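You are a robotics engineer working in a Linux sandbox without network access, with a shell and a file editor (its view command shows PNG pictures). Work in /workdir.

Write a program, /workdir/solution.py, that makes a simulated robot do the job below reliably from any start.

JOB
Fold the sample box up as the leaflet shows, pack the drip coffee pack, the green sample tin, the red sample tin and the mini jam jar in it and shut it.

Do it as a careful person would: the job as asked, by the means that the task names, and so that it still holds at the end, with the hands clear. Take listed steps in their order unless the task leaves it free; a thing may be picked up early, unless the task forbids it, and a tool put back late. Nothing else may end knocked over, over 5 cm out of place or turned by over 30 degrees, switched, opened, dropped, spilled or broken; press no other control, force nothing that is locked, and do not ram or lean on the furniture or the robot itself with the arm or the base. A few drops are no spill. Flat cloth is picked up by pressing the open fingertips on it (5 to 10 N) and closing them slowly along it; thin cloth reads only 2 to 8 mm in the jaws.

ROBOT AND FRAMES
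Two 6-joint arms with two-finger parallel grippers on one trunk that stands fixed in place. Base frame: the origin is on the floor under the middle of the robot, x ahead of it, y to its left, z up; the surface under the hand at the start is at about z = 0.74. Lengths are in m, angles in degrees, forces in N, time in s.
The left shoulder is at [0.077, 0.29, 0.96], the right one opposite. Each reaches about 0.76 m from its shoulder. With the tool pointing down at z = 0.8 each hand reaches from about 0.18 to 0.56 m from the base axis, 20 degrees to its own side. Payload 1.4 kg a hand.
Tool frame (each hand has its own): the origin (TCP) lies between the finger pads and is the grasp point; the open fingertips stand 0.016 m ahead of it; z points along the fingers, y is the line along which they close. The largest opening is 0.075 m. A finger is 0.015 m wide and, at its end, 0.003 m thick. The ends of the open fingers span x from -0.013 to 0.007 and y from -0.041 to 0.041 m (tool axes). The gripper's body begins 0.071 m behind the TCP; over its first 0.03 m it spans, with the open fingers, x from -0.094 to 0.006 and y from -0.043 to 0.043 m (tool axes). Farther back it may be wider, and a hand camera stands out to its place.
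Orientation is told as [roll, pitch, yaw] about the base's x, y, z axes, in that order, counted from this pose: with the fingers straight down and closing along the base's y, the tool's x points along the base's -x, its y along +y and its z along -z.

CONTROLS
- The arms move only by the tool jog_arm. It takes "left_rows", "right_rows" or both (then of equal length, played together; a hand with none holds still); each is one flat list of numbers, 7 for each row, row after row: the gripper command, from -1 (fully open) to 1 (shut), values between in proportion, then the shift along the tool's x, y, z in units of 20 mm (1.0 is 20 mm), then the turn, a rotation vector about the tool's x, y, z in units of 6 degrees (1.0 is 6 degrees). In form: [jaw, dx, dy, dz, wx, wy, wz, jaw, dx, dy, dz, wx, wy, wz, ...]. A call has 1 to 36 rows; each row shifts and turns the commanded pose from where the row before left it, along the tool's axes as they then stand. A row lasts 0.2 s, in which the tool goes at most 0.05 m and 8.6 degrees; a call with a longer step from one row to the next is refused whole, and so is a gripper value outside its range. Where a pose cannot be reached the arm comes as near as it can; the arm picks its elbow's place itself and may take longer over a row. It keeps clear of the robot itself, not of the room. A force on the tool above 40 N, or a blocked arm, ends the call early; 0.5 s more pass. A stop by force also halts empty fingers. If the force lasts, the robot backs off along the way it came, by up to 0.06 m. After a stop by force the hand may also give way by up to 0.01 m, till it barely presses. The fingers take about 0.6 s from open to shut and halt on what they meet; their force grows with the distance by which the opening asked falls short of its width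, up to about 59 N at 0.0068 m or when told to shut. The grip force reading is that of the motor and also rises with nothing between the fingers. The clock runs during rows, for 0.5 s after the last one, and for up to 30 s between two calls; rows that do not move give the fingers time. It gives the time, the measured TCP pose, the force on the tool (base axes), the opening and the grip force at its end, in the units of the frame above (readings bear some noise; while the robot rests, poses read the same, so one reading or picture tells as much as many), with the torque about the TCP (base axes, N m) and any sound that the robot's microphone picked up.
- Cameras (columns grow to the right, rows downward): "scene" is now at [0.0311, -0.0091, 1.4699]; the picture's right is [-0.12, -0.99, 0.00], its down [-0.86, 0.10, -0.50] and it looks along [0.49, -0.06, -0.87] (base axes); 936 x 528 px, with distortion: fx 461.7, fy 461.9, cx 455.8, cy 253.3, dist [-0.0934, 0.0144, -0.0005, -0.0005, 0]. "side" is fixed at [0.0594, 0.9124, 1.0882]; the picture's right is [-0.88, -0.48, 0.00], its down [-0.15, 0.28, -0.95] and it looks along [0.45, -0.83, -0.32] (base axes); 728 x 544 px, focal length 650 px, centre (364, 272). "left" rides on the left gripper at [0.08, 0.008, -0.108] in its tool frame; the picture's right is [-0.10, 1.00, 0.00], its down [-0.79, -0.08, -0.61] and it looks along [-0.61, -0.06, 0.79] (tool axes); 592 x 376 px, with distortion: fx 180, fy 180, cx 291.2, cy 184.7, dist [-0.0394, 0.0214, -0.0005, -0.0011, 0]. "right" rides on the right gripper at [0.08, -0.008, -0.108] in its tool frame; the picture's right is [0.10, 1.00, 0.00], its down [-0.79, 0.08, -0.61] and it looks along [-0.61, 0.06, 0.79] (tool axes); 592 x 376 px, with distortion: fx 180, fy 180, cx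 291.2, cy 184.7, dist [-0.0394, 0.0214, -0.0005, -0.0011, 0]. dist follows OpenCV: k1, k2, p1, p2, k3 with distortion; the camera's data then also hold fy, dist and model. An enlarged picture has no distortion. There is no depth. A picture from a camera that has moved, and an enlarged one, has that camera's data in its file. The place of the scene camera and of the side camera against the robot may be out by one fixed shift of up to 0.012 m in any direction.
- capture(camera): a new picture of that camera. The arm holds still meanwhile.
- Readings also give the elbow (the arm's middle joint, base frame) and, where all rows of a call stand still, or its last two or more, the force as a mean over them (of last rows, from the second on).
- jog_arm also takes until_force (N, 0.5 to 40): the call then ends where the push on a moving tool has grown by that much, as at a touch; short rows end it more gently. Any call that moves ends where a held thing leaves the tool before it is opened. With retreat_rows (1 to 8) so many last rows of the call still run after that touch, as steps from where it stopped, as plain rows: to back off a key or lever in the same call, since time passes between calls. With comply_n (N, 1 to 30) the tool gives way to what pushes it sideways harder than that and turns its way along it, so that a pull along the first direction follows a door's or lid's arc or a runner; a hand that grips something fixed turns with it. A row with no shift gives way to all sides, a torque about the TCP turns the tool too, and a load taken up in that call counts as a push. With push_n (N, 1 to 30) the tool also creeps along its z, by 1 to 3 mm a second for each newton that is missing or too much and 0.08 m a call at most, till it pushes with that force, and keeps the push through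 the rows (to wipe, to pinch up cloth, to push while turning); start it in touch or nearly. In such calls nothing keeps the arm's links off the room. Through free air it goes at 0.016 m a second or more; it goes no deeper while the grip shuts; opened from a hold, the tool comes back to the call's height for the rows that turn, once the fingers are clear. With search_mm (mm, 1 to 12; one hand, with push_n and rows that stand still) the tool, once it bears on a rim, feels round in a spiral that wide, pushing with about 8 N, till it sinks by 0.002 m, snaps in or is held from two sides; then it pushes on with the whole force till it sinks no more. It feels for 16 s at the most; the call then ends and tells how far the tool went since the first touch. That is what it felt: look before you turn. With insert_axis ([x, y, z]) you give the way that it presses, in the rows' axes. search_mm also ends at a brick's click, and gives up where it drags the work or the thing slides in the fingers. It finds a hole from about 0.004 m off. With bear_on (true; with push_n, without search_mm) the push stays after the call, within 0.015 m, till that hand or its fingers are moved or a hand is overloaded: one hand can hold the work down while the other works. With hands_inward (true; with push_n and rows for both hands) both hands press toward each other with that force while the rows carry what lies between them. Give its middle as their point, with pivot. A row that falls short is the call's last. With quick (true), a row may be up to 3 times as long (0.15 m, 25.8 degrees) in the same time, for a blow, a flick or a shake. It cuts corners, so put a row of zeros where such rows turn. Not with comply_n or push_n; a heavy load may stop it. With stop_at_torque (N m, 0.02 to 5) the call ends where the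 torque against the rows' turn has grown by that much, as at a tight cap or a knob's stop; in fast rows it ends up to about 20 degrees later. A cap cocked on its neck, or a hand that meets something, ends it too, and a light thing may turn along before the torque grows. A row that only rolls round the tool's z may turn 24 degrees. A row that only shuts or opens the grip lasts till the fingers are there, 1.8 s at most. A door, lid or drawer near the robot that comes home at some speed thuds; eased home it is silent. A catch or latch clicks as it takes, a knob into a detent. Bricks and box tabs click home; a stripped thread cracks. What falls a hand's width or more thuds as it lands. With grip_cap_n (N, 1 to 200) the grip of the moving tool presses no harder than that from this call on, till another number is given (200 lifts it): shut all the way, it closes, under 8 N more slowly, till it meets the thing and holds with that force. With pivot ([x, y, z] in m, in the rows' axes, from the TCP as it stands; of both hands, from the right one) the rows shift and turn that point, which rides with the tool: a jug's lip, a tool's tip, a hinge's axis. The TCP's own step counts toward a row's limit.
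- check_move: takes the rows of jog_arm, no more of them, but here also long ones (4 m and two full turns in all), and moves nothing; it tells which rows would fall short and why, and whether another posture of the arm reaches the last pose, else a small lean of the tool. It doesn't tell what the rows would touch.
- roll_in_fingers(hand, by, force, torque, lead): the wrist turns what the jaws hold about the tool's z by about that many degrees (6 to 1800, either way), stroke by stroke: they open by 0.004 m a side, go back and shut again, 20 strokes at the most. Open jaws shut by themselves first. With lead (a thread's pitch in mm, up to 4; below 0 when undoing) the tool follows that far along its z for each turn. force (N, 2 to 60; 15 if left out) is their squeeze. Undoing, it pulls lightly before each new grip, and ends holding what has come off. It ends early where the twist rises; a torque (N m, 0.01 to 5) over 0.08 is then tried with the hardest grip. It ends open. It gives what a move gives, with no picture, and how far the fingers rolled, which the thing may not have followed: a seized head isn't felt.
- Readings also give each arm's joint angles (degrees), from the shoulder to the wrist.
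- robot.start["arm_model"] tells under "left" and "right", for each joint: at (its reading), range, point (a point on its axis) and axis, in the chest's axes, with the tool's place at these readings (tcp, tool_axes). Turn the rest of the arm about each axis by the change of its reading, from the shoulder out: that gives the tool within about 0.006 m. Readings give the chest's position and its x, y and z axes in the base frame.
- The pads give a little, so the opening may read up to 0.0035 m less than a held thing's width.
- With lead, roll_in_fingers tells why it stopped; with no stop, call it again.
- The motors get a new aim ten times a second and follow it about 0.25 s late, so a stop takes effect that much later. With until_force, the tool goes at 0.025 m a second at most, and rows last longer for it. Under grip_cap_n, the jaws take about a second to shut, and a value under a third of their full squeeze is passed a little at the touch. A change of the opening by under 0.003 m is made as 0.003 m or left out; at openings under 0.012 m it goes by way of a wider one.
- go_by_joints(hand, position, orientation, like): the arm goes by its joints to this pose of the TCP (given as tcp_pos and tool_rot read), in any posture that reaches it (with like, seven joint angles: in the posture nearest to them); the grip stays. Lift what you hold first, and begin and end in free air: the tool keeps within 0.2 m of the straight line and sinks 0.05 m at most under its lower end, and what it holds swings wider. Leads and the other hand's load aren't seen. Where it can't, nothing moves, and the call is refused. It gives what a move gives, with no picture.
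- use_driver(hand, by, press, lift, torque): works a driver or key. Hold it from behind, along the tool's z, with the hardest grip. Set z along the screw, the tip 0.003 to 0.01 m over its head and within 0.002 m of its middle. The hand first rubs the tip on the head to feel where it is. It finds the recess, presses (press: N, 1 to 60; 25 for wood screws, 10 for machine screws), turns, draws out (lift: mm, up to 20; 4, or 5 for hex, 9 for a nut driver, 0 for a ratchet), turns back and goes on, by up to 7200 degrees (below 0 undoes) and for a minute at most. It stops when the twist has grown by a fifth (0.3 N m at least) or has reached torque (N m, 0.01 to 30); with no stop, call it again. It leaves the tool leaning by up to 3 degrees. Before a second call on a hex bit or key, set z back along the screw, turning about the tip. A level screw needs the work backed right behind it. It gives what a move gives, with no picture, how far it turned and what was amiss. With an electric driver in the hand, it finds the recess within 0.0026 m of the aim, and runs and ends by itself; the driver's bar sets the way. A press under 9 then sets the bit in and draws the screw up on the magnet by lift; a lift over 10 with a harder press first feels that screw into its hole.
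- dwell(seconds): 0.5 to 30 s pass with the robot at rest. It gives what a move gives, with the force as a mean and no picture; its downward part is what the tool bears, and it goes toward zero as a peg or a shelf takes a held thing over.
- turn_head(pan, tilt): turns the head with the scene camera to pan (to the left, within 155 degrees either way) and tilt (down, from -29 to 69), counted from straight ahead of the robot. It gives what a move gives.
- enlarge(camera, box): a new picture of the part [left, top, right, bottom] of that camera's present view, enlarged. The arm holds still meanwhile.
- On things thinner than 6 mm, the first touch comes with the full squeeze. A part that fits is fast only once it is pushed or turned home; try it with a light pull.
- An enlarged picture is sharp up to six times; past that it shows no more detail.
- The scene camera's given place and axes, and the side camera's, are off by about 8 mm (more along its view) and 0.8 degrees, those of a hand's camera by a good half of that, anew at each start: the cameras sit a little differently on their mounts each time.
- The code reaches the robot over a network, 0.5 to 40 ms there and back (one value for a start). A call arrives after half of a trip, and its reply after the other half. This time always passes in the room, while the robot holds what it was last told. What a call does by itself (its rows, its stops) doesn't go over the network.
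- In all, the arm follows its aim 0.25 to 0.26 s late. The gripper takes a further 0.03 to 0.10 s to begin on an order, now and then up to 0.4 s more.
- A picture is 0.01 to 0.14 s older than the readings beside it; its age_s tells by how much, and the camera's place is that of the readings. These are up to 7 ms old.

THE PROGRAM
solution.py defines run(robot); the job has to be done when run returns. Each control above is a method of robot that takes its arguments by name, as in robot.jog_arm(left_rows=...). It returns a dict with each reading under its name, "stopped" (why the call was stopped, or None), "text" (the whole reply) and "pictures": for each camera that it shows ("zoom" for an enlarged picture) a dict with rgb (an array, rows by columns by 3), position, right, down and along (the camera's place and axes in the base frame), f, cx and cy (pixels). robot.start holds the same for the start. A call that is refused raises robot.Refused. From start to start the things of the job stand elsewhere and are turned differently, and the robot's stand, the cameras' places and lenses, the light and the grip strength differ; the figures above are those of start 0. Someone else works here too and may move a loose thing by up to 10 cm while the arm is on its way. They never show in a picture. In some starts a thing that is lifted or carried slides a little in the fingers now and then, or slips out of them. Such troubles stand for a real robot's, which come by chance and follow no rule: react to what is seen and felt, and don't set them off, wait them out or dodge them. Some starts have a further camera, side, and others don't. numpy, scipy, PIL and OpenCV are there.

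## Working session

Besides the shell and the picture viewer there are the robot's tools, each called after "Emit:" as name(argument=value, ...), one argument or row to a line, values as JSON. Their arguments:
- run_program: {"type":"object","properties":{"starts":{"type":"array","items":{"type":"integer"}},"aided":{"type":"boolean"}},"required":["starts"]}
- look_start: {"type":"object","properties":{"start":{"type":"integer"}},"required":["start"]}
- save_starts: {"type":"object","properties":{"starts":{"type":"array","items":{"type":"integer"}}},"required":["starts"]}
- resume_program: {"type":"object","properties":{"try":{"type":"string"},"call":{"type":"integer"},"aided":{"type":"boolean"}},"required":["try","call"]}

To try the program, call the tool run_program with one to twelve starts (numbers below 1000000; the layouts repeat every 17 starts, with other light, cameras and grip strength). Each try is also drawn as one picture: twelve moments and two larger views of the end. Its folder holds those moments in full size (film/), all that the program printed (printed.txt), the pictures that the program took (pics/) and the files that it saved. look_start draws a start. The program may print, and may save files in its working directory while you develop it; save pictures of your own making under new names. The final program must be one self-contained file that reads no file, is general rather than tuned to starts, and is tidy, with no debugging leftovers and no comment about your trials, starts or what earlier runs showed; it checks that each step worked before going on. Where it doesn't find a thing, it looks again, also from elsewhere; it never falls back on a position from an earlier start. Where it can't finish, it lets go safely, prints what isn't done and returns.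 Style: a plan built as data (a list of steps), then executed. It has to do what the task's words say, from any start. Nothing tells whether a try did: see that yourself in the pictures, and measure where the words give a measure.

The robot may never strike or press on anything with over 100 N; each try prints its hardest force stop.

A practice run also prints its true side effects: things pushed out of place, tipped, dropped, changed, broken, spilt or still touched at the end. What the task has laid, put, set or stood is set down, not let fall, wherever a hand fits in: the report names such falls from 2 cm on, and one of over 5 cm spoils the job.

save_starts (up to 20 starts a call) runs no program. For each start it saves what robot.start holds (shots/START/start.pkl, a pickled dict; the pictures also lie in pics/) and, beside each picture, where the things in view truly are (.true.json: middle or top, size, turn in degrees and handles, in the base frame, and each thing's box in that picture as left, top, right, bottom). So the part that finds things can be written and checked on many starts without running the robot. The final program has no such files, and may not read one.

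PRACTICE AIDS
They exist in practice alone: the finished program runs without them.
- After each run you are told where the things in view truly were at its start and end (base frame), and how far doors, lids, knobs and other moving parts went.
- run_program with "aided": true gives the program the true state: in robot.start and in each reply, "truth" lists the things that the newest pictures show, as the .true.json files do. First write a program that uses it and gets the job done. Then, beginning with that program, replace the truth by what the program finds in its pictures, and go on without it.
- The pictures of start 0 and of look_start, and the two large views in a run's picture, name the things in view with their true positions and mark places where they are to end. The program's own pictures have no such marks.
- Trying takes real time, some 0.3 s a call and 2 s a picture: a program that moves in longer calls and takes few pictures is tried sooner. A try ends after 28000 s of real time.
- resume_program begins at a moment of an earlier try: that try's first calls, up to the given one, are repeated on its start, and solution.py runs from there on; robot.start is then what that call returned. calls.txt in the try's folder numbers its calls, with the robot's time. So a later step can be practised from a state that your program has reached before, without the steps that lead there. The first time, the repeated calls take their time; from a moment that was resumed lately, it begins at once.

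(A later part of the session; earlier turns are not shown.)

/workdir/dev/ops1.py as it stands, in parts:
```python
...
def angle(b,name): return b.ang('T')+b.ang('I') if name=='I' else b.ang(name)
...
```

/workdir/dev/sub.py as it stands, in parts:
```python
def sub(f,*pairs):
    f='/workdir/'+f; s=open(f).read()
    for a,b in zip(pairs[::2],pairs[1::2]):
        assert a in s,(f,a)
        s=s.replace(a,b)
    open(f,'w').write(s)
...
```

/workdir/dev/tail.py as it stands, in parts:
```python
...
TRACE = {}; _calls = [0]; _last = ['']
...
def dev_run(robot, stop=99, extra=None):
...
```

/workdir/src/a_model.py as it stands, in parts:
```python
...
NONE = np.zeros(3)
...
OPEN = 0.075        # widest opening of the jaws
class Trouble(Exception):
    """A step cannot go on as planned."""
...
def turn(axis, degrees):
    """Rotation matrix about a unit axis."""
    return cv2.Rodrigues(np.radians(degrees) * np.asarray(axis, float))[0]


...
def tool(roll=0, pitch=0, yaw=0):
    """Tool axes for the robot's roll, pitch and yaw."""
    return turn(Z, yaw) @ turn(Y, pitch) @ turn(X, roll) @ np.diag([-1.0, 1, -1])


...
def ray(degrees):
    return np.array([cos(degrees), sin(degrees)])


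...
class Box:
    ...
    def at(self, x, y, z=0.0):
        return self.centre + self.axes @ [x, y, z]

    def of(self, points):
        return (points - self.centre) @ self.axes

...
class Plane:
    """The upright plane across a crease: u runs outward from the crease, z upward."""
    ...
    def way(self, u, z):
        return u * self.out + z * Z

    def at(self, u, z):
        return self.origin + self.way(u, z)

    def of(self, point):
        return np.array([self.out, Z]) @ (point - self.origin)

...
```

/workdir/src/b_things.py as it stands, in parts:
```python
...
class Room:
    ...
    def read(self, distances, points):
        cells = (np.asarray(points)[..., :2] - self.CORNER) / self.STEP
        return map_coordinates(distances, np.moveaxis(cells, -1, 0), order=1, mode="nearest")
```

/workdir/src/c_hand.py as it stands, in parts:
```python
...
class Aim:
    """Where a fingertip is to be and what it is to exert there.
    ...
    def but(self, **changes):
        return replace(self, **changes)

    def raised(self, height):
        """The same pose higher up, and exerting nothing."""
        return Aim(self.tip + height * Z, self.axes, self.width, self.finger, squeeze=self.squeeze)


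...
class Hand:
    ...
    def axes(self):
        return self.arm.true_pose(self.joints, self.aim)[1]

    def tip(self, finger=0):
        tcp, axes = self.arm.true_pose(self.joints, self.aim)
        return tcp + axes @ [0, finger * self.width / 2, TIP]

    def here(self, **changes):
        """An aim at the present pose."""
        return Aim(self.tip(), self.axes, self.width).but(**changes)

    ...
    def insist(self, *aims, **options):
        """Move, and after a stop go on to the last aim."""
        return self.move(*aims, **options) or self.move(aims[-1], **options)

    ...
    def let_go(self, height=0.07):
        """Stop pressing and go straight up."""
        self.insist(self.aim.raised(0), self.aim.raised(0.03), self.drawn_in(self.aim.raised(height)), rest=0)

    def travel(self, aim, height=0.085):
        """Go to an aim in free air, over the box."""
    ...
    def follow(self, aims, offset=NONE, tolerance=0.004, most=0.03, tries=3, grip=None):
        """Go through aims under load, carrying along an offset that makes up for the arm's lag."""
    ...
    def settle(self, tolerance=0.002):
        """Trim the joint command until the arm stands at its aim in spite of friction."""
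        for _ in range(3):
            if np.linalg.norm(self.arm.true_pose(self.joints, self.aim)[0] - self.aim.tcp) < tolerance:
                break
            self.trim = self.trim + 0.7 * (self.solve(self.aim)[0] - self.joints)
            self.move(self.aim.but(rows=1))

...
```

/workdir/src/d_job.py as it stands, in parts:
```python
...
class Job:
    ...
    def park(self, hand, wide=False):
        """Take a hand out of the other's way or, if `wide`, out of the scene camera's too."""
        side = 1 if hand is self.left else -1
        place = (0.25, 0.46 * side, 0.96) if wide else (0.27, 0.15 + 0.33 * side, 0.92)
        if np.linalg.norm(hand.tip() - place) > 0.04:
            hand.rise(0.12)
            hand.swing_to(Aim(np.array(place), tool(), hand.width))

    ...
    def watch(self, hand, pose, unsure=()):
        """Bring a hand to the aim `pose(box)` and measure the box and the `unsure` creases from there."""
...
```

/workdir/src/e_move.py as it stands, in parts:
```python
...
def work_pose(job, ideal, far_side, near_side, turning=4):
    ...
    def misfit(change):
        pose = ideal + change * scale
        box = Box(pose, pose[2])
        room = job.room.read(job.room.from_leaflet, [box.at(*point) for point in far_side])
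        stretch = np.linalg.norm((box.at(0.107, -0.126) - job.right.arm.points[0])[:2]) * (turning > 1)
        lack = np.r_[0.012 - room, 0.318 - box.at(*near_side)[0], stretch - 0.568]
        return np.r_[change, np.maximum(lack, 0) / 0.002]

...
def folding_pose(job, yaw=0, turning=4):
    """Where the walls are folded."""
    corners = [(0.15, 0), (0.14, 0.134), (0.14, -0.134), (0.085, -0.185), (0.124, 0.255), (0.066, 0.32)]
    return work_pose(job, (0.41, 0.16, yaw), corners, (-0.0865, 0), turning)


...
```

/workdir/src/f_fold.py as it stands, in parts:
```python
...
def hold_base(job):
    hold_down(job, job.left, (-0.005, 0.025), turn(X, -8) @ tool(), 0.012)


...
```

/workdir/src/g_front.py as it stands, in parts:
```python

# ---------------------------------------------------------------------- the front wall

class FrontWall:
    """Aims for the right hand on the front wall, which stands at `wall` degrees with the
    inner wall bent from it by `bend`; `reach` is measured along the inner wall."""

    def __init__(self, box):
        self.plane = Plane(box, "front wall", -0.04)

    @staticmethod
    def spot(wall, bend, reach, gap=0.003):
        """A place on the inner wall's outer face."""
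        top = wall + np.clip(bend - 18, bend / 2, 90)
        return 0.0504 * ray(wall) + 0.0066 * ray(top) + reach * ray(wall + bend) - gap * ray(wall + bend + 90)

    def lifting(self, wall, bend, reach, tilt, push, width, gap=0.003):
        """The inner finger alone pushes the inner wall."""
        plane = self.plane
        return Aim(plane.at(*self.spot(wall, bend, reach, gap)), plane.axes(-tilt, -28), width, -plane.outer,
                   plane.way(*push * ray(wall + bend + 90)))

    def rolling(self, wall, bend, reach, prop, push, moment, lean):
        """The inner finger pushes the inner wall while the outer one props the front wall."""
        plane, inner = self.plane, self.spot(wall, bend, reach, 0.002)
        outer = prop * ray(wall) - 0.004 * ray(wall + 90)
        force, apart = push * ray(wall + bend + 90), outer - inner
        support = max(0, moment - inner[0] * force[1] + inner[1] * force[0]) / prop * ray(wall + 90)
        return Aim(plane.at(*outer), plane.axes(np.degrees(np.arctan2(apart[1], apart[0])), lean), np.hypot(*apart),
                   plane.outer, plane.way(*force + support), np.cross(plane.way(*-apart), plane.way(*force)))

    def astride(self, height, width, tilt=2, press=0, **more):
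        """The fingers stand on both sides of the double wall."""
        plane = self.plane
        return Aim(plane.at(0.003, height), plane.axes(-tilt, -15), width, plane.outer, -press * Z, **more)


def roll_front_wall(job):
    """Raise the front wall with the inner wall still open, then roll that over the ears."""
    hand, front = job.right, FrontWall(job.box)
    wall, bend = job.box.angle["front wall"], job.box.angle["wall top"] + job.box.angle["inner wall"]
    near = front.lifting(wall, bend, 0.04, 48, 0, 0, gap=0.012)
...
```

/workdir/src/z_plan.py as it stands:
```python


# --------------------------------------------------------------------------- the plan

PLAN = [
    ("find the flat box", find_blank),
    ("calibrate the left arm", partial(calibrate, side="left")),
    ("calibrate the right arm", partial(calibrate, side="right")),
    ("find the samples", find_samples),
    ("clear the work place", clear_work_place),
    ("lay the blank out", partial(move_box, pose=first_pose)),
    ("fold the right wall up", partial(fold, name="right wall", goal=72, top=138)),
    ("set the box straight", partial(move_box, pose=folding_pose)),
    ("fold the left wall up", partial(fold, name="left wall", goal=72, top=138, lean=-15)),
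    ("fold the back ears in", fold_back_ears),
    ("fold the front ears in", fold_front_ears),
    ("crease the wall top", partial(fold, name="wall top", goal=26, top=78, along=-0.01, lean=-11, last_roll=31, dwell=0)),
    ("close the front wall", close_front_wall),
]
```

```bash
cd /workdir; for s in 7 12; do echo "### $s"; sed -n '/== 12/,$p' runs/097_start$s/log.txt | cut -c1-165 | head -60; done
```

```text
### 7
568 == 12 close the front wall (call 438, real 513) [0.409 0.159 y0 t0 L=79 R=78 LFe=74 RFe=72 LBe=93 RBe=94 T=22 I=5]
572   fit [0.  0.8] -0 err [-2.3  2.9] 0.1  (0.1s)
578   fit [ 0.2 -3.1] 0 err [-2.2  2.7] 0.1 F=-1/0 T=25/22 (0.4s)
582      roll_f [-190    7] [-190    7] w0 g38 0 L=79 R=78 LFe=74 RFe=72 F=0 T=22 I=5
583      roll_f [-179    7] [-179    7] w0 g38 0 L=79 R=78 LFe=74 RFe=72 F=0 T=22 I=5
584      roll_f [-152   46] [-152   46] w0 g38 0 L=79 R=78 LFe=74 RFe=72 F=14 T=38 I=10
585      roll_f [-139   63] [-148   51] w15 g0 0 L=79 R=78 LFe=74 RFe=72 F=28 T=39 I=10
586      roll_f [-125   74] [-151   44] w40 g0 0 L=79 R=78 LFe=74 RFe=72 F=37 T=42 I=12
587      roll_f [-107   80] [-133   45] w44 g0 0 L=77 R=75 LFe=76 RFe=75 F=49 T=43 I=12
588      roll_f [-88  86] [-105   34] w55 g1 0 L=76 R=73 LFe=80 RFe=79 F=60 T=43 I=12
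589      roll_f [-79  87] [-101   37] w55 g0 0 L=75 R=72 LFe=82 RFe=81 F=67 T=41 I=12
590      roll_f [-63  89] [-91  39] w58 g0 0 L=74 R=72 LFe=86 RFe=85 F=78 T=38 I=11
591      roll_f [-51  83] [-90  40] w58 g1 0 L=75 R=73 LFe=89 RFe=91 F=81 T=46 I=15
592      roll_f [-48  73] [-89  44] w50 g2 0 L=77 R=75 LFe=93 RFe=96 F=82 T=54 I=17
593      roll_f [-51  62] [-87  43] w41 g2 0 L=81 R=80 LFe=97 RFe=99 F=82 T=64 I=20
594      roll_f [-58  49] [-90  38] w34 g3 0 L=90 R=91 LFe=91 RFe=93 F=78 T=87 I=24
595      roll_f [-51  20] [-82  18] w31 g1 0 L=90 R=90 LFe=90 RFe=90 F=89 T=96 I=56
596      roll_f [-51  17] [-82  14] w31 g1 0 L=90 R=90 LFe=90 RFe=90 F=88 T=96 I=54
596      roll_f [-46   5] [-80   4] w34 g0 0 L=90 R=90 LFe=90 RFe=90 F=89 T=96 I=57
597      roll_f [-47   5] [-81   4] w34 g1 0 L=90 R=90 LFe=90 RFe=90 F=89 T=96 I=57
598    !! row 1 (row 1: the arm would meet the other arm latch_front_wall
598      latch_ [-48   4] [-80   3] w32 g9 0 L=90 R=90 LFe=90 RFe=90 F=89 T=96 I=58
599      latch_ [-49   3] [-81   3] w32 g10 0 L=90 R=90 LFe=90 RFe=90 F=89 T=96 I=58
600      latch_ [-49   4] [-81   4] w32 g9 0 L=90 R=90 LFe=90 RFe=90 F=89 T=96 I=58
602      latch_ [-66   4] [-81   5] w15 g12 0 L=88 R=88 LFe=90 RFe=90 F=90 T=70 I=103
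603    !! row 2 (row 2: the arm would meet the other arm latch_front_wall
603      latch_ [-64   4] [-94   6] w30 g0 0 L=88 R=88 LFe=90 RFe=90 F=90 T=71 I=104
604      latch_ [-65   4] [-95   6] w30 g0 0 L=88 R=88 LFe=90 RFe=90 F=90 T=71 I=104
605      latch_ [-65   4] [-95   6] w30 g0 0 L=88 R=88 LFe=90 RFe=90 F=90 T=71 I=104
606      latch_ [-65   4] [-95   6] w30 g0 0 L=88 R=88 LFe=90 RFe=90 F=90 T=71 I=104
608      latch_ [-71   4] [-81   4] w10 g27 0 L=88 R=88 LFe=90 RFe=90 F=90 T=70 I=110
609    !! row 3 (row 3: the arm would meet the other arm latch_front_wall
609      latch_ [-70   3] [-91   5] w21 g0 0 L=88 R=88 LFe=90 RFe=90 F=90 T=74 I=107
610      latch_ [-70   3] [-91   5] w20 g0 0 L=88 R=88 LFe=90 RFe=90 F=90 T=74 I=106
610      latch_ [-72   3] [-83   4] w12 g0 0 L=88 R=88 LFe=90 RFe=90 F=90 T=74 I=106
612      latch_ [-71   3] [-81   4] w10 g6 0 L=89 R=89 LFe=90 RFe=90 F=90 T=74 I=106
613      latch_ [-72   3] [-81   4] w10 g5 0 L=89 R=89 LFe=90 RFe=90 F=90 T=76 I=104
614      latch_ [-70   3] [-99   3] w30 g0 0 L=89 R=89 LFe=90 RFe=90 F=90 T=77 I=104
615      latch_ [-68   3] [-98   4] w30 g0 0 L=89 R=89 LFe=90 RFe=90 F=90 T=77 I=103
618      latch_ [-72   3] [-81   3] w9 g28 0 L=89 R=89 LFe=90 RFe=90 F=90 T=77 I=103
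619      latch_ [-70   4] [-91   4] w20 g0 0 L=89 R=89 LFe=90 RFe=90 F=90 T=77 I=102
622      latch_ [-73   5] [-82   4] w10 g16 0 L=89 R=89 LFe=90 RFe=90 F=90 T=78 I=102
624      latch_ [-72   3] [-81   3] w10 g17 0 L=89 R=89 LFe=90 RFe=90 F=90 T=79 I=102
625    !! row 4 (row 4: the arm would meet the other arm latch_front_wall
625      latch_ [-68   3] [-97   6] w29 g0 0 L=89 R=89 LFe=90 RFe=90 F=90 T=79 I=100
626      latch_ [-67   2] [-96   7] w29 g0 0 L=89 R=89 LFe=90 RFe=90 F=90 T=79 I=100
627    !! row 2 (row 2: the arm would meet the other arm latch_front_wall
627      latch_ [-67   3] [-96   8] w29 g0 0 L=89 R=89 LFe=90 RFe=90 F=90 T=79 I=100
628      latch_ [-67   3] [-96   8] w29 g0 0 L=89 R=89 LFe=90 RFe=90 F=90 T=79 I=100
630      latch_ [-69   3] [-82   4] w13 g28 0 L=89 R=89 LFe=90 RFe=90 F=90 T=79 I=101
632      latch_ [-70   2] [-82   4] w13 g29 0 L=89 R=89 LFe=90 RFe=90 F=90 T=79 I=101
634    !! row 5 (row 5: the arm would meet the other arm close_front_wall
634      close_ [-67   2] [-106   10] w40 g0 0 L=89 R=89 LFe=90 RFe=90 F=90 T=79 I=101
635      close_ [-67   2] [-106   10] w40 g0 0 L=89 R=89 LFe=90 RFe=90 F=90 T=79 I=101
639    !! stopped (left hand): force 40 N swing_to
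639 == 13 end (call 500, real 594) [0.429 0.076 y13 t0 L=89 R=89 LFe=90 RFe=90 LBe=92 RBe=74 F=90 T=79 I=100]
### 12
428 == 12 close the front wall (call 325, real 392) [0.417 0.170 y0 t0 L=73 R=77 LFe=73 RFe=74 LBe=93 RBe=94 T=24 I=4]
431   fit [0.8 1.3] -0 err [-2.5 -5.5] 0.7  (0.1s)
438   fit [ 1.  -1.6] 0 err [-1.5 -2.1] 1.0 F=-1/0 T=26/24 (0.4s)
440      roll_f [-185   12] [-190    6] w8 g0 0 L=73 R=77 LFe=73 RFe=74 F=0 T=24 I=4
441      roll_f [-177   10] [-178    9] w0 g0 0 L=73 R=77 LFe=73 RFe=74 F=0 T=24 I=4
443      roll_f [-151   47] [-152   47] w0 g0 0 L=73 R=77 LFe=73 RFe=74 F=15 T=40 I=9
444      roll_f [-139   62] [-149   51] w15 g0 0 L=73 R=77 LFe=73 RFe=74 F=28 T=41 I=9
445      roll_f [-124   74] [-150   44] w40 g0 0 L=73 R=77 LFe=73 RFe=74 F=37 T=44 I=11
446      roll_f [-107   82] [-133   46] w45 g0 0 L=73 R=76 LFe=73 RFe=75 F=48 T=46 I=11
447      roll_f [-88  87] [-106   35] w55 g0 0 L=71 R=74 LFe=77 RFe=79 F=59 T=47 I=12
448      roll_f [-77  88] [-99  37] w55 g0 0 L=70 R=74 LFe=80 RFe=81 F=66 T=46 I=12
449      roll_f [-63  89] [-92  39] w58 g0 0 L=70 R=74 LFe=84 RFe=85 F=77 T=42 I=10
451      roll_f [-51  84] [-90  41] w58 g1 0 L=70 R=74 LFe=93 RFe=91 F=81 T=49 I=14
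452      roll_f [-47  73] [-87  43] w50 g1 0 L=73 R=77 LFe=102 RFe=97 F=84 T=56 I=16
453      roll_f [-51  64] [-86  45] w40 g3 0 L=77 R=80 LFe=108 RFe=102 F=86 T=61 I=17
454      roll_f [-47  59] [-80  47] w35 g6 0 L=82 R=83 LFe=117 RFe=109 F=91 T=65 I=18
455      roll_f [-48  56] [-77  52] w30 g0 0 L=85 R=85 LFe=119 RFe=110 F=92 T=67 I=21
456      roll_f [-48  56] [-77  52] w30 g0 0 L=85 R=85 LFe=119 RFe=110 F=92 T=68 I=21
457      roll_f [-47  53] [-79  51] w32 g0 0 L=87 R=86 LFe=119 RFe=110 F=91 T=69 I=22
458      roll_f [-47  52] [-79  51] w32 g0 0 L=88 R=87 LFe=119 RFe=111 F=91 T=71 I=22
460      close_ [-46 133] [-86 131] w40 g0 0 L=75 R=80 LFe=76 RFe=79 F=51 T=39 I=9
463   fit [ 1.1 -1.3] -0 err [-0.3 -3.4] 0.8 F=34/32 T=19/30 I=14/6 (0.6s)
466      roll_f [-164   66] [-164   66] w0 g46 0 L=75 R=80 LFe=74 RFe=75 F=32 T=30 I=6
467      roll_f [-153   67] [-153   67] w0 g46 0 L=75 R=80 LFe=74 RFe=75 F=32 T=30 I=6
469      roll_f [-112   86] [-138   56] w40 g0 0 L=74 R=78 LFe=74 RFe=77 F=49 T=38 I=8
469      roll_f [-118   81] [-143   50] w40 g0 0 L=74 R=78 LFe=74 RFe=76 F=47 T=39 I=8
470      roll_f [-122   75] [-147   44] w40 g0 0 L=74 R=78 LFe=74 RFe=75 F=44 T=39 I=8
471      roll_f [-113   72] [-139   36] w45 g0 0 L=74 R=76 LFe=74 RFe=76 F=49 T=40 I=8
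472      roll_f [-107   76] [-134   39] w45 g0 0 L=73 R=76 LFe=75 RFe=77 F=53 T=40 I=8
473      roll_f [-103   84] [-129   48] w45 g0 0 L=73 R=76 LFe=76 RFe=77 F=54 T=41 I=8
474      roll_f [-90  86] [-108   34] w55 g0 0 L=72 R=75 LFe=77 RFe=79 F=59 T=46 I=10
475      roll_f [-89  86] [-106   34] w55 g0 0 L=72 R=75 LFe=77 RFe=79 F=59 T=46 I=10
475      roll_f [-78  87] [-100   37] w55 g0 0 L=71 R=74 LFe=79 RFe=81 F=64 T=48 I=10
476      roll_f [-64  89] [-93  39] w58 g0 0 L=70 R=74 LFe=83 RFe=84 F=72 T=48 I=10
477      roll_f [-53  81] [-93  38] w58 g1 0 L=71 R=74 LFe=89 RFe=86 F=73 T=59 I=15
478      roll_f [-48  73] [-88  44] w50 g2 0 L=72 R=75 LFe=100 RFe=97 F=79 T=60 I=16
480      roll_f [-50  64] [-85  46] w40 g3 0 L=76 R=78 LFe=109 RFe=104 F=84 T=63 I=18
481      roll_f [-47  59] [-80  46] w35 g7 0 L=81 R=83 LFe=120 RFe=113 F=90 T=66 I=19
482      roll_f [-46  57] [-75  53] w30 g0 0 L=84 R=85 LFe=123 RFe=116 F=92 T=67 I=19
483      roll_f [-46  56] [-75  52] w30 g0 0 L=84 R=85 LFe=123 RFe=116 F=92 T=68 I=19
484      roll_f [-45  54] [-78  52] w33 g0 0 L=86 R=86 LFe=124 RFe=116 F=92 T=69 I=20
485      roll_f [-46  53] [-78  51] w33 g0 0 L=86 R=86 LFe=124 RFe=116 F=92 T=70 I=20
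488      close_ [-43 137] [-83 135] w40 g0 0 L=75 R=80 LFe=76 RFe=79 F=51 T=39 I=9
491   fit [-0.5  0. ] 0 err [-1.8 -3.3] 0.8 F=36/32 T=17/30 I=14/6 (0.7s)
493      roll_f [-164   67] [-164   67] w0 g46 0 L=75 R=80 LFe=74 RFe=75 F=32 T=30 I=6
494      roll_f [-160   66] [-160   66] w0 g46 0 L=75 R=80 LFe=74 RFe=75 F=32 T=30 I=6
495      roll_f [-152   68] [-152   68] w0 g45 0 L=75 R=80 LFe=74 RFe=75 F=32 T=30 I=6
496      roll_f [-100   85] [-126   48] w45 g0 0 L=73 R=76 LFe=76 RFe=78 F=56 T=42 I=9
497      roll_f [-101   85] [-127   48] w46 g0 0 L=73 R=76 LFe=76 RFe=78 F=56 T=42 I=9
498      roll_f [-103   83] [-130   46] w46 g0 0 L=73 R=76 LFe=76 RFe=78 F=54 T=42 I=9
499      roll_f [-92  80] [-110   28] w55 g0 0 L=72 R=75 LFe=78 RFe=80 F=60 T=45 I=9
500      roll_f [-90  81] [-108   29] w56 g0 0 L=72 R=75 LFe=78 RFe=80 F=60 T=45 I=9
501      roll_f [-77  90] [-100   39] w55 g0 0 L=71 R=74 LFe=80 RFe=82 F=67 T=45 I=9
501      roll_f [-65  89] [-92  41] w56 g0 0 L=70 R=74 LFe=83 RFe=84 F=74 T=46 I=10
503      roll_f [-53  80] [-90  39] w56 g1 0 L=71 R=74 LFe=91 RFe=88 F=75 T=58 I=15
504      roll_f [-49  73] [-89  44] w50 g2 0 L=73 R=76 LFe=100 RFe=95 F=79 T=60 I=16
505      roll_f [-51  64] [-87  46] w40 g4 0 L=76 R=79 LFe=107 RFe=101 F=83 T=63 I=18
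506      roll_f [-48  60] [-81  48] w35 g5 0 L=80 R=82 LFe=116 RFe=108 F=88 T=66 I=19
507      roll_f [-45  56] [-75  53] w30 g0 0 L=84 R=85 LFe=123 RFe=114 F=92 T=67 I=20
508      roll_f [-45  56] [-75  52] w30 g0 0 L=84 R=85 LFe=123 RFe=114 F=92 T=68 I=20
```

```bash
cd /workdir; cat dev/ops1.py | cut -c1-220
```

```text
PAN={'R':((0.0865,0),(1,0),0.0505,1),'L':((-0.0865,0),(-1,0),0.0505,-1),'RW':((0.0815,0.218),(1,0),0.0427,1),'LW':((-0.0815,0.218),(-1,0),0.0427,-1),'Fl':((0,0.2778),(0,1),0.0417,1),'I':((0,-0.1294),(0,-1),0.054,-1),'F':
class Hinge:
    def __init__(s,b,name,along=0.):
        c,Rb=b.box(); o,u,s.L,s.f=PAN[name]; s.u=Rb@np.r_[u,0]; s.v=np.cross(s.u,Z); s.o=c+Rb@(np.r_[o,0]+along*np.abs([u[1],u[0],0])); s.name=name; s.lean={'L':-15,'F':-15,'I':-11}.get(name,0)
    def at(s,u,z): return s.o+u*s.u+z*Z
    def vec(s,u,z): return u*s.u+z*Z
    def rot(s,phi): return rotm(s.v,phi)@np.c_[np.cross(s.f*s.u,-Z),s.f*s.u,-Z]@rotm(Y,s.lean)
    def of(s,p): return 1000*np.array([s.u,Z])@(p-s.o)
def angle(b,name): return b.ang('T')+b.ang('I') if name=='I' else b.ang(name)
def span(L,d,t,phi):
    if t-phi<90: return L*cs(t-phi)[0]+d*cs(phi)[0]+0.0015
    return (d*cs(t)[1]+0.0015)/cs(t-phi)[1]
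def stroke(b,name,along=0,h='left',N=22,phi1=40,hold=0,tmax=138):
    H=Hinge(b,name,along); f=H.f; L=H.L; top=0.0015; t=angle(b,name); c,s=cs(t); names=('T','I','F') if name=='I' else (name,)
    def rep(tag): print(f'{b.last["time_s"]:.0f}',tag,H.of(b.tip(h,-f)),H.of(b.tip(h,f)),round(b.last[h+'_wrist_force'][2]),round(b.w(h)*1000,1),b.last[h+'_grasp_force'],b.st(*names))
    phi0=np.interp(t,[7,8,35,70],[-2.3,-0.5,1,12]); d=min(0.045,(OPEN-0.0045-L*cs(t-phi0)[0])/cs(phi0)[0]); cap=12
    R=H.rot(phi0); mid=H.at(-d+(0.0375 if phi0<-2 else 0),0); b.trim[h]*=0
    if np.linalg.norm(b.tip(h,-f)-H.at(-d,0.012))>0.04: b.go(**{h:[W(b.tip(h,-f)*[1,1,0]+Z*0.82,b.pose(h)[1],OPEN,-f),W(H.at(-d,0.075),R,OPEN,-f)]})
    if b.lost[h]: b.jump(h,W(H.at(-d,0.02),R,OPEN,-f))
    b.go(**{h:[W(H.at(-d,0.009),R,OPEN,-f)]}); b.settle(h)
    b.go(**{h:[W(H.at(-d,top),R,OPEN,-f,-7*Z,fp=H.at(0.0375-d,0),n=2),W(H.at(-d,top),R,OPEN,-f,-(N+2)*Z,fp=mid,n=3)]}); b.trim[h]*=0; rep(f'{name} press {d*1000:.0f}')
    P=b.tip(h,-f); d=min(d+0.002,-H.of(P)[0]/1000); w=span(L,d,t,phi0); hh=L*cs(t-phi0)[1]-d*cs(phi0)[1]
    b.go(**{h:[W(P,R,w,-f,-(N+2)*Z,fp=mid,jaw=1-2*(w-0.006)/OPEN,n=4)]},rest=3,grip_cap_n=cap); rep(f'shut {w*1000:.0f}'); ws=[]
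    for phi in phi0+(phi1-phi0)*np.array([.06,.17,.3,.43,.56,.68,.79,.88,.95,.985,1]):
        t=max(t,min(135,phi+np.degrees(np.arcsin(min(1,(d*cs(phi)[1]+hh)/L))))); t=min(t,phi+75); w=span(L,d,t,phi)
        ws.append(W(P,H.rot(phi),w,-f,-N*Z,jaw=1-2*max(w-0.007,span(L,d,tmax,phi))/OPEN))
        if tmax<130 and t>tmax-8: break
    ok=b.go(**{h:ws},step=0.02,turn=8,grip_cap_n=cap); rep(f'roll {t:.0f} {w*1000:.0f}')
    if tmax<130:
        w=span(L,d,tmax,phi); ok=b.go(**{h:[W(P,H.rot(phi),w,-f,-N*Z,n=3)]},step=0.02,turn=8,grip_cap_n=18,rest=2); rep(f'set {w*1000:.0f} {phi:.0f}')
    elif ok and t-phi>42:
        ws=[]
        for t in np.linspace(t,138,6)[1:]:
            w=span(L,d,t,phi); ws.append(W(P,H.rot(phi),w,-f,-N*Z,jaw=1-2*max(0.013,w-0.007)/OPEN))
        ok=b.go(**{h:ws},step=0.02,turn=8,grip_cap_n=18,rest=2); rep(f'close {w*1000:.0f}')
        if hold and angle(b,name)>122: b.note(b.r.dwell(seconds=hold)); rep('held')
    w=b.w(h); P=b.tip(h,-f); back=max(phi0,4)
    b.go(**{h:[W(P,H.rot(phi-(phi-back)*k/8),w+(OPEN-w)*k/4,-f,-N*Z*0.6) for k in range(1,5)]+[W(P,H.rot(back),OPEN,-f,-8*Z),W(P,H.rot(back),OPEN,-f),W(P+0.008*Z,H.rot(back),OPEN,-f)]},step=0.02); rep('off')
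def fold(b,name,goal,along=0,**kw):
    for k in range(5):
        if angle(b,name)>=goal: break
        stroke(b,name,along,**kw)
def drag(b,h,pos,goal,yaw,N=8):
    c,Rb=b.box(); R=Rb@rpy(0,0,-90); P=c+Rb@np.r_[pos,0.0015]; b.trim[h]*=0
    b.go(**{h:[W(P+0.06*Z,R),W(P+0.008*Z,R),W(P,R,F=-N*Z,n=3)]}); b.cap(h)
    for k in range(3):
        c,Rb=b.box(); P=b.tip(h); R=b.pose(h)[1]; Q=rotm(Z,yaw)@Rb.T; P1=np.r_[goal,0.7415]+Q@(P-c); dv=P1-P; dist=np.linalg.norm(dv)
        print('drag',b.st('F'))
        if dist<0.006: break
        R=rpy(0,0,torpy(R)[2]); F=-N*Z+0.5*N*dv/dist
        b.go(**{h:[W(P,R,F=F),W(P1,Q@R,F=F,n=5),W(P1,Q@R,F=-N*Z)]},step=0.015)
    P=b.tip(h); b.go(**{h:[W(P,R),W(P+0.07*Z,R)]}); print('dragged',b.st('F'))
def hold(b,h,pos,R,N=18,w=0.05):
    c,Rb=b.box(); P=c+Rb@np.r_[pos,0.0015]; R=Rb@R; b.trim[h]*=0
    if b.lost[h] or Rot.from_matrix(R.T@b.pose(h)[1]).magnitude()>1: b.jump(h,W(P+0.1*Z,R,w))
    b.go(**{h:[W(P+0.07*Z,R,w),W(P+0.01*Z,R,w),W(P,R,w,0,-4*Z,n=2)]}); P=b.tip(h)
    b.go(**{h:[W(P,R,w,0,-N*Z)]},step=0.015); print('hold',(P-c)*1000,b.last[h+'_wrist_force'])
    return lambda: b.go(**{h:[W(P,R,w),W(P+0.07*Z,R,w)]})
def ear(b,name,far=0.014,r=0.034,w=0.045):
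    c,Rb=b.box(); s=1 if name[0]=='R' else -1; e=1 if name[1]=='B' else -1; h='left' if e>0 else 'right'
    o=c+Rb@[s*0.0865,e*0.076,0]; u=Rb@[0,e,0]; n=Rb@[-s,0,0]; R=Rb@rpy(0,-30*(e<0),90); f=-np.sign(R[:,1]@n); R=rotm(np.cross(n,Z),6)@R; lead=0.0065 if e>0 else 0.016
    def at(U,N,FU=0,FN=0,z=0.01): return W(o+(U+lead)*u+N*n+z*Z,R,w,f,FU*u+FN*n)
    def rep(tag): print(f'{b.last["time_s"]:.0f}',tag,1000*np.array([u,n,Z])@(b.tip(h,f)-o-lead*u),b.st(name,name[0]))
    b.trim[h]*=0
    if b.lost[h] or Rot.from_matrix(R.T@b.pose(h)[1]).magnitude()>1: b.jump(h,at(r,-0.022,z=0.09))
    b.go(**{h:[at(r,-0.022,z=0.07),at(r,-0.02,z=0.013)]}); b.settle(h,0.004); rep('near'); b.trim[h]*=0
    b.go(**{h:[at(r,-0.005)]+[at(r*cs(t)[0],r*cs(t)[1],-2.2*cs(t)[1],2.2*cs(t)[0]) for t in range(15,91,15)]},step=0.02); rep(90)
    b.go(**{h:[at(-0.006,r,-2.2),at(-far,r-0.001,-2.4)]},step=0.02,rest=2); rep(120)
    b.go(**{h:[at(-0.002,r,-1.2),at(0.012,r,-0.5),at(0.026,r-0.004),at(0.028,r-0.004,z=0.07)]},step=0.025); rep('off')
def park(b,h):
    rise(b,h,0.87); b.jump(h,W((0.27,0.44 if h=='left' else -0.2,0.92),rpy(0,0,0)))
def rise(b,h,z=0.83,w=None): b.go(**{h:[W(b.tip(h)*[1,1,0]+Z*z,b.pose(h)[1],b.w(h) if w is None else w)]})
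def clamp(b,h='left',y=0.03,N=17):
    c,Rb=b.box(); R=Rb@rotm(Y,2)@rpy(0,-15,-90); b.trim[h]*=0; at=lambda x,z:c+Rb@[x,y,z]
    b.jump(h,W(at(-0.095,0.09),R,0.05)); b.go(**{h:[W(at(-0.093,0.012),R,0.05)]}); b.settle(h,0.003); b.trim[h]*=0
    b.go(**{h:[W(at(-0.09,0.009),R,0.03),W(at(-0.087,0.008),R,0.012),W(at(-0.0865,0.007),R,0.,n=5)]},grip_cap_n=20); print('clamp',Rb.T@(b.tip(h)-c)*1000,b.w(h),b.st('L','LFe'))
    P=b.tip(h); P[2]=0.743; b.go(**{h:[W(P,R,0,0,-N*Z)]},step=0.015); print('clamp',Rb.T@(b.tip(h)-c)*1000,torpy(Rb.T@b.pose(h)[1]),b.last[h+'_wrist_force'],b.st('L','LFe'))
def heard(b): return [l for l in b.last['text'].split('\n') if 'heard' in l]
class Front:
    def __init__(s,b,h='right'):
        s.b=b; s.h=h; s.H=Hinge(b,'F',-0.04); s.H.lean=-28
    def rep(s,w=None):
        b,h,H,f=s.b,s.h,s.H,s.H.f
        print(f'{b.last["time_s"]:.0f}',getattr(w,'tag',w),H.of(b.tip(h,-f)).round(),H.of(b.tip(h,f)).round(),(H.of(b.tip(h,b.way[h].f))-H.of(b.way[h].tip)).round(),round(b.w(h)*1000),round(b.last[h+'_grasp_force']),b.st
    def one(s,t,a,r,psi,Fn,w=0,Ft=0):
        V=lambda d:np.array(cs(d)); H=s.H
        p=0.0504*V(t)+0.0066*V(t+min(90,max(a/2,a-18)))+r*V(t+a)-0.003*V(t+a+90)
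        x=W(H.at(*p),H.rot(-psi),w,-H.f,H.vec(*(Fn*V(t+a+90)+Ft*V(t+a)))); x.tag=f'{t},{a:.0f}'; return x
    def under(s):
        b,h,H=s.b,s.h,s.H; a0=angle(b,'I'); e=0.057+0.0505*cs(a0)[0]; R=H.rot(-48); z=max(0.003,0.0505*cs(a0)[1]-0.012)
        b.jump(h,W(H.at(e+0.025,0.06),R,0.004))
        b.go(**{h:[W(H.at(e+0.02,0.03),R,0),W(H.at(e+0.005,z),R,0)]}); b.settle(h,0.003); s.rep('near'); b.trim[h]*=0
        b.go(**{h:[W(H.at(e-0.008,z),R,0)]},step=0.01); s.rep('touch')
    def crease(s):
        H=s.H; R=H.rot(-48)
        s.b.go(**{s.h:[W(H.at(0.088,0.016),R,0,0,H.vec(-2,3)),W(H.at(0.076,0.028),R,0,0,H.vec(-4,4)),W(H.at(0.066,0.034),R,0,0,H.vec(-5,3))]},step=0.01); s.rep('creased')
    def leave(s):
        H=s.H; R=H.rot(-48); s.b.go(**{s.h:[W(H.at(0.1,0.02),R,0),W(H.at(0.135,0.02),R,0),W(H.at(0.135,0.09),R,0)]}); s.rep('left')
    def sweep(s):
        b,h=s.b,s.h
        s.off=b.track(h,[s.one(*v) for v in [(10,52,.038,48,3),(22,56,.039,48,3.8,0.015),(35,65,.04,48,4,0.04),(46,72,.041,54,4,0.045)]],rep=s.rep,most=0.03)
    def two(s,t,a,r,Fz,gap=0):
        V=lambda d:np.array(cs(d)); H=s.H; psi=90-t
        p=0.0504*V(t)+0.0066*V(t+min(90,a-18))+r*V(t+a)-0.003*V(t+a+90); w=(V(t-90)@-p)+0.0015+gap
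        x=W(H.at(*p),H.rot(-psi),w,-H.f,H.vec(0,-Fz)); x.tag=f'{t},{a} w{w*1000:.0f}'; return x
    def pair(s,t,a,r,sF,Fn,M=0.28,lean=-28):
        V=lambda d:np.array(cs(d)); cr=lambda a,b:a[0]*b[1]-a[1]*b[0]; H=s.H; H.lean=lean
        p=0.0504*V(t)+0.0066*V(t+min(90,a-max(a/6,a/4-6)))+r*V(t+a)-0.002*V(t+a+90); q=sF*V(t)-0.004*V(t+90); d=q-p; psi=-np.degrees(np.arctan2(d[1],d[0]))
        F1=Fn*V(t+a+90); F2=max(0,M-cr(p,F1))/sF*V(t+90)
        x=W(H.at(*q),H.rot(-psi),np.hypot(*d),H.f,H.vec(*(F1+F2)),T=np.cross(H.vec(*-d),H.vec(*F1))); x.tag=f'{t},{a} psi{psi:.0f} w{np.hypot(*d)*1000:.0f}'; return x
    def capture(s):
        b,h=s.b,s.h
        off=b.track(h,[s.pair(*v) for v in [(55,72,.041,.043,3.5,.24),(65,62,.041,.043,2.5,.24),(74,56,.042,.042,2,.24),(80,58,.042,.041,2.3,.24)]],rep=s.rep,off=s.off,tol=0.003,most=0.02,tries=2,grip_cap_n=200)
        off=b.track(h,[s.pair(*v) for v in [(80,74,.042,.04,4.5,.2,-25),(80,88,.037,.04,7,.17,-20),(81,97,.028,.043,10,.17,-15)]],rep=s.rep,off=off,tol=0.004,most=0.012,tries=1)
        b.track(h,[s.two(*v) for v in [(83,106,.02,14),(85,118,.016,17),(86,132,.015,17),(88,146,.017,14),(89,160,.021,10),(90,174,.03,6)]],rep=s.rep,off=off*0.5,tol=0.004,most=0.008,tries=1,grip_cap_n=200)
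        b.zoom('side',b.box()[0]-0.05*Y,0.12)
    def latch(s):
        b,h,H=s.b,s.h,s.H; H.lean=-15; f=H.f
        def at(z,psi,w,n=1,Fz=0): return W(H.at(0.003,z),H.rot(-psi),w,f,H.vec(0,-Fz),n=n)
        b.go(**{h:[at(0.022,0,0.032,3)]}); s.rep('open')
        b.go(**{h:[at(0.006,0,0.032,3)]}); s.rep('down')
        b.go(**{h:[at(0.006,0,0.02,3),at(0.006,0,0.014,2),at(0.006,0,0.006,3)]},grip_cap_n=20,rest=3); s.rep('shut')
        for psi in (6,12,0,-8):
            if heard(b): break
            b.go(**{h:[at(0.006,psi,0.006,3)]},grip_cap_n=20,rest=3); s.rep(f'roll {psi}')
        b.go(**{h:[at(0.006,0,0.03,3)]}); s.rep('open')
class Lid:
    def __init__(s,b):
        s.b=b; c,Rb=b.box(); s.o=c+Rb@[0,0.079,0]; s.u=Rb@Y; s.v=np.cross(s.u,Z); s.Rb=Rb; s.c=c
    def at(s,u,z,x=0): return s.o+u*s.u+z*Z+x*s.v
    def vec(s,u,z): return u*s.u+z*Z
    def of(s,p): return (1000*np.array([s.u,Z])@(p-s.o)).round()
    def rot(s,phi,lean=0): return rotm(s.v,phi)@s.Rb@rpy(0,lean,0)
    def rep(s,w=None):
        b=s.b; h='left'
        print(f'{b.last["time_s"]:.0f}',getattr(w,'tag',w),s.of(b.tip(h,1)),s.of(b.tip(h,-1)),s.of(b.tip(h,b.way[h].f))-s.of(b.way[h].tip),round(b.w(h)*1000),b.st('B','Lid','Fl','LW','RW','LBe','RBe','L','R')[4:],*heard(
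    def hold(s):
        b=s.b; H=Hinge(b,'F',-0.0); H.lean=-12; at=lambda z,w,n=1,Fz=0:W(H.at(-0.003,z),H.rot(0),w,0,-Fz*Z,n=n)
        b.jump('right',at(0.1,0.04)); b.go(right=[at(0.07,0.04),at(0.012,0.04)]); b.settle('right',0.004)
        b.go(right=[at(0.012,0.014,2),at(0.012,0,3)],grip_cap_n=20,rest=5); b.go(right=[at(0.012,0,2,4)]); print('held',b.w('right'),b.st('F'))
        return lambda:b.go(right=[at(0.012,0.03,3),at(0.09,0.03)])
    def lift(s,t0=0,top=62):
        b=s.b; h='left'; V=lambda d:np.array(cs(d)); ph=b.ang('Fl')
        def w(t,z,o,n=1,F=0):
            x=W(s.at(*(np.interp(t,[0,30,80],[0.199,0.197,0.19])*V(t)+z*V(t+ph))),s.rot(max(-25,t+ph-90),-min(28,12+t*0.3)),o,0,s.vec(*(F*V(t+90))),n=n); x.tag=t; return x
        b.jump(h,w(t0,0.09,0.04)); b.go(left=[w(t0,0.06,0.04),w(t0,0.026,0.03)]); b.settle(h,0.004)
        b.go(left=[w(t0,0.026,0.012,2),w(t0,0.026,0,3)],grip_cap_n=12,rest=5); s.rep('pinched')
        for t in np.linspace(t0,top,6)[1:].round(): b.go(left=[w(t,0.026,0,F=1.2)],rest=0); s.rep(t)
        b.note(b.r.dwell(seconds=3)); b.cap('scene'); s.rep('held')
        b.go(left=[w(t-12,0.026,0),w(t-24,0.026,0),w(t-32,0.026,0),w(t-32,0.026,0.06,3),w(t-36,0.06,0.06),w(t-36,0.09,0.06)]); s.rep('off')
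    def push(s,way):
        b=s.b; h='left'; V=lambda d:np.array(cs(d))
        def w(B,L,r,psi,F=1.5,gap=0,lean=-28):
            x=W(s.at(*(0.0505*V(B)+r*V(B+L)-(0.003+gap)*V(B+L+90))),s.rot(psi,lean),0,0,s.vec(*(F*V(B+L+90)))); x.tag=f'{B},{L}'; return x
        return w
def set_ear(b,name,hold=5):
    c,Rb=b.box(); s=1 if name[0]=='R' else -1; h='left'
    o=c+Rb@[s*0.0865,0.076,0]; u=Rb@Y; n=Rb@[-s,0,0]; R=Rb@rotm(X,-16)@rpy(0,0,90); f=np.sign(R[:,1]@n)
    def at(U,N,w,FU=0,z=0.014,n_=1,jaw=None): return W(o+U*u+N*n+z*Z,R,w,f,FU*u,n=n_,jaw=jaw)
    def rep(tag): print(f'{b.last["time_s"]:.0f}',tag,1000*np.array([u,n,Z])@(b.tip(h,f)-o),round(b.w(h)*1000),b.last[h+'_grasp_force'],b.st(name,name[0]))
    b.trim[h]*=0
    if b.lost[h] or Rot.from_matrix(R.T@b.pose(h)[1]).magnitude()>1: b.jump(h,at(0.036,0.03,0.05,z=0.11))
    b.go(**{h:[at(0.036,0.03,0.05,z=0.09),at(0.036,0.03,0.05)]}); b.settle(h,0.004); rep('near'); b.trim[h]*=0
    b.go(**{h:[at(0.01,0.03,0.05,-2),at(-0.02,0.03,0.05,-2.5)]},step=0.02); rep('swept')
    b.go(**{h:[at(-0.02,0.028,0.034,-2,n_=2),at(-0.02,0.012,0.014,-1,n_=3)]},grip_cap_n=10,rest=4); rep('pinched')
    b.note(b.r.dwell(seconds=hold)); rep('held')
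    b.go(**{h:[at(-0.02,0.03,0.05,n_=3),at(0.02,0.03,0.05),at(0.022,0.03,0.05,z=0.09)]}); rep('off'); b.cap(h); rep('off')

def pack(b,p,yaw,width,goal,gyaw,cap,h='right',lean=-20):
    c,Rb=b.box(); R=rpy(0,lean,yaw); R1=Rb@rpy(0,lean,gyaw); z=0.751; back=lambda R:(R[:,2]*[1,1,0])*0.008
    P=np.r_[p[:2],z]+back(R); G=c+Rb@np.r_[goal,0]; G=np.r_[G[:2],z+0.003]+back(R1); o=min(OPEN,width+0.025)
    b.jump(h,W(P+0.08*Z,R,o)); b.go(**{h:[W(P+0.05*Z,R,o)]}); b.settle(h,0.003); b.go(**{h:[W(P,R,o)]}); b.settle(h,0.003)
    b.go(**{h:[W(P,R,width,n=3,jaw=1)]},grip_cap_n=cap,rest=6); print('grip',b.w(h),b.last[h+'_grasp_force'],(b.tip(h)-P)*1000); b.trim[h]*=0
    b.go(**{h:[W(P+0.085*Z,R,width,jaw=1),W(G+0.08*Z,R1,width,jaw=1),W(G+0.06*Z,R1,width,jaw=1)]}); b.settle(h,0.002)
    b.go(**{h:[W(G+0.01*Z,R1,width,jaw=1)]},step=0.015); b.settle(h,0.002)
    b.go(**{h:[W(G,R1,width,0,-4*Z,jaw=1,n=3)]}); print('down',(b.tip(h)-G)*1000,b.w(h))
    b.go(**{h:[W(G,R1,width+0.007,n=4),W(G+0.02*Z,R1,width+0.007,n=3),W(G+0.07*Z,R1,width+0.007)]},step=0.02); b.cap(h)
def carry(b,goal,yaw,h='right'):
    for k in range(2):
        c,Rb=b.box(); P=b.tip(h); R=b.pose(h)[1]; Q=rotm(Z,yaw)@Rb.T
        b.go(**{h:[W(np.r_[goal,0.7415]+Q@(P-c),Q@R,0,0,-2*Z,n=6)]},step=0.015,turn=3); print('carry',b.st('F'))
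```

```bash
cd /workdir; cat > /tmp/e.py <<'EOF'
exec(open('/workdir/dev/sub.py').read())
open('/workdir/src/g_front.py','w').write('''

# ---------------------------------------------------------------------- the front wall

class FrontWall:
    """Aims for the right hand on the front wall, which stands at `wall` degrees with the
    inner wall bent from it by `bend`; `reach` is measured along the inner wall."""

    def __init__(self, box):
        self.plane = Plane(box, "front wall", -0.03)

    @staticmethod
    def spot(wall, bend, reach, gap=0.003):
        """A place on the inner wall's outer face."""
        top = wall + np.clip(bend - 18, bend / 2, 90)
        return 0.0504 * ray(wall) + 0.0066 * ray(top) + reach * ray(wall + bend) - gap * ray(wall + bend + 90)

    def lifting(self, wall, bend, tilt, push, width, gap=0.003):
        """The inner finger alone pushes the inner wall."""
        plane, (u, z) = self.plane, self.spot(wall, bend, 0.03, gap)
        return Aim(plane.at(u, max(z, 0.004)), plane.axes(-tilt, -28), width, -plane.outer,
                   plane.way(*push * ray(wall + 0.6 * bend + 90)))

    def propping(self, wall, tilt, push, width):
        """The outer finger alone pushes the front wall."""
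        plane = self.plane
        return Aim(plane.at(*0.043 * ray(wall) - 0.004 * ray(wall + 90)), plane.axes(-tilt, -28), width, plane.outer,
                   plane.way(*push * ray(wall + 90)))

    def rolling(self, bend, reach, prop, push, moment, lean):
        """The inner finger pushes the inner wall while the outer one keeps the front wall upright."""
        plane, inner, outer = self.plane, self.spot(90, bend, reach, 0.002), np.array([0.003, prop])
        force, apart = push * ray(bend + 180), outer - inner
        support = max(0, moment - inner[0] * force[1] + inner[1] * force[0]) / prop * ray(180)
        return Aim(plane.at(*outer), plane.axes(np.degrees(np.arctan2(apart[1], apart[0])), lean), np.hypot(*apart),
                   plane.outer, plane.way(*force + support), np.cross(plane.way(*-apart), plane.way(*force)))

    def astride(self, height, width, tilt=2, press=0, **more):
        """The fingers stand on both sides of the double wall."""
        plane = self.plane
        return Aim(plane.at(0.003, height), plane.axes(-tilt, -15), width, plane.outer, -press * Z, **more)


def raise_front_wall(job):
    """Bring the front wall up against the ears while the inner wall is still open."""
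    hand, front = job.right, FrontWall(job.box)
    wall, bend = job.box.angle["front wall"], job.box.angle["wall top"] + job.box.angle["inner wall"]
    near = front.lifting(wall, bend, 48, 0, 0, gap=0.012)
    hand.travel(near.but(tip=near.tip + front.plane.way(0.035, 0.015)))
    hand.insist(near.but(tip=near.tip + front.plane.way(0.02, 0)))
    hand.settle(0.003)
    hand.insist(near, step=0.01)
    hand.trim = np.zeros(6)
    lifts = [(8, 38, 50, 2.5, 0), (20, 43, 54, 3.5, 0), (35, 45, 58, 3.5, 0.02), (50, 45, 64, 3.2, 0.04), (65, 45, 70, 3.2, 0.045)]
    offset = hand.follow([front.lifting(*row) for row in lifts if row[0] > min(wall, 60)], tolerance=0.005, tries=2)
    props = [(76, 73, 5, 0.045), (85, 73, 6, 0.048), (92, 72, 7, 0.057)]
    return hand.follow([front.propping(*row) for row in props], offset, 0.003, 0.02, tries=2, grip=200)


def roll_inner_wall(job, offset):
    """Roll the inner wall over the ears; tells whether it went down behind them."""
    hand, front = job.right, FrontWall(job.box)
    rolls = [(45, 0.042, 0.043, 2, 0.32, -28), (62, 0.042, 0.042, 4, 0.32, -26), (78, 0.041, 0.041, 5, 0.3, -22),
             (92, 0.04, 0.041, 7, 0.3, -18), (105, 0.038, 0.039, 9, 0.3, -15), (120, 0.036, 0.03, 10, 0.28, -15)]
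    hand.follow([front.rolling(*row) for row in rolls], offset, 0.004, 0.012, tries=1)
    hand.follow([front.astride(0.022, 0.036, 4, 10)], NONE, 0.005, 0.008, tries=2)
    return front.plane.of(hand.tip())[1] < 0.035


def latch_front_wall(job):
    """Pinch the inner wall upright and stroke it down till its tabs click; tells whether they did."""
    hand, front, heard = job.right, FrontWall(job.box), job.link.clicks
    for tilt, grip in ((-2, 20), (-4, 25), (3, 25), (-8, 30), (0, 35), (-2, 20)):
        hand.follow([front.astride(0.012, 0.03, tilt, 6, rows=2)], NONE, 0.005, 0.008, tries=2)
        hand.insist(front.astride(0.012, 0.01, tilt, squeeze=OPEN, rows=4), rest=5, grip=grip)
        if hand.width < 0.0135 and job.link.clicks < heard + 2:
            hand.insist(front.astride(0.012, 0.02, tilt, rows=2), front.astride(0.027, 0.02, tilt, rows=2))
            hand.insist(front.astride(0.027, 0.01, tilt, squeeze=OPEN, rows=4), rest=8, grip=5)
            hand.insist(front.astride(0.02, 0.01, tilt, 18, squeeze=OPEN, rows=4), rest=2)
        if job.link.clicks >= heard + 2:
            return True
    return False


def close_front_wall(job):
    def before(box):
        return FrontWall(box).lifting(0, 0, 48, 0, 0.04).raised(0.08).but(tip=box.at(-0.03, -0.205, 0.08))

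    hand = job.right
    for attempt in range(4):
        hold_base(job)
        job.watch(hand, before, {"front wall": (0, 90 if attempt else 1), "wall top": (15, 100)})
        caught = roll_inner_wall(job, raise_front_wall(job))
        job.left.let_go()
        job.park(job.left)
        latched = caught and latch_front_wall(job)
        hand.insist(hand.here(), hand.here(width=hand.width + 0.02, rows=3), hand.here(width=0.04).raised(0.08))
        job.park(hand)
        job.box.angle["inner wall"] = 15
        if latched:
            job.box.angle.update({"front wall": 90, "wall top": 80, "inner wall": 100, "right wall": 89, "left wall": 89,
                                  "right front ear": 90, "left front ear": 90})
            return
    raise Trouble("the front wall's tabs do not click home")
''')
sub('src/f_fold.py','(-0.005, 0.025), turn(X, -8) @ tool(), 0.012','(0.025, 0.02), turn(X, -8) @ tool(0, -15, 0), 0.012')
sub('src/e_move.py','stretch - 0.568','stretch - 0.553','(0.41, 0.16, yaw)','(0.41, 0.15, yaw)')
sub('src/z_plan.py','goal=26','goal=23')
EOF
python3 /tmp/e.py; cat dev/sub.py; python3 dev/dry.py 1 3 7 12 2>&1 | tail -30; cat > /tmp/body.py <<'EOF'
TRACE['close the front']=('F T I L R LFe RFe RBe',[1,2])
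def run(robot): dev_run(robot)
EOF
sh dev/build.sh; grep -h '== 1[12]' runs/097*/log.txt | cut -c1-60
```

```text
def sub(f,*pairs):
    f='/workdir/'+f; s=open(f).read()
    for a,b in zip(pairs[::2],pairs[1::2]):
        assert a in s,(f,a)
        s=s.replace(a,b)
    open(f,'w').write(s)
def cut(f,a,b,new):
    f='/workdir/'+f; s=open(f).read(); i=s.index(a); j=s.index(b,i) if b else len(s)
    open(f,'w').write(s[:i]+new+s[j:])
1 [0.409 0.149] 9 [ 0.54 -0.26] [ 0.269 -0.268] [ 0.41 -0.26] [ 0.35 -0.32]
1 [0.408 0.145] -1 [ 0.54 -0.26] [ 0.269 -0.268] [ 0.41 -0.26] [ 0.35 -0.32]
  t=442
3 [0.41  0.147] 39 [ 0.34 -0.26] [ 0.53 -0.28] [ 0.267 -0.307] [ 0.428 -0.258]
3 [0.408 0.145] -1 [ 0.34 -0.26] [ 0.53 -0.28] [ 0.267 -0.307] [ 0.428 -0.258]
  t=427
7 [0.413 0.155] -2 [ 0.54 -0.26] [ 0.44 -0.28] [ 0.34 -0.26] [ 0.54 -0.35]
7 [0.408 0.145] -1 [ 0.54 -0.26] [ 0.44 -0.28] [ 0.34 -0.26] [ 0.54 -0.35]
  t=463
12 [0.408 0.15 ] 1 [ 0.55 -0.27] [ 0.291 -0.306] [ 0.428 -0.322] [ 0.47 -0.25]
12 [0.408 0.15 ] 1 [ 0.55 -0.27] [ 0.291 -0.306] [ 0.428 -0.322] [ 0.47 -0.25]
  t=420
344 == 11 crease the wall top (call 263, real 319) [0.417 0.
428 == 12 close the front wall (call 325, real 392) [0.417 0
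331 == 11 crease the wall top (call 258, real 314) [0.409 0.
464 == 12 close the front wall (call 353, real 431) [0.409 0
412 == 11 crease the wall top (call 318, real 381) [0.408 0.
568 == 12 close the front wall (call 438, real 513) [0.409 0
```

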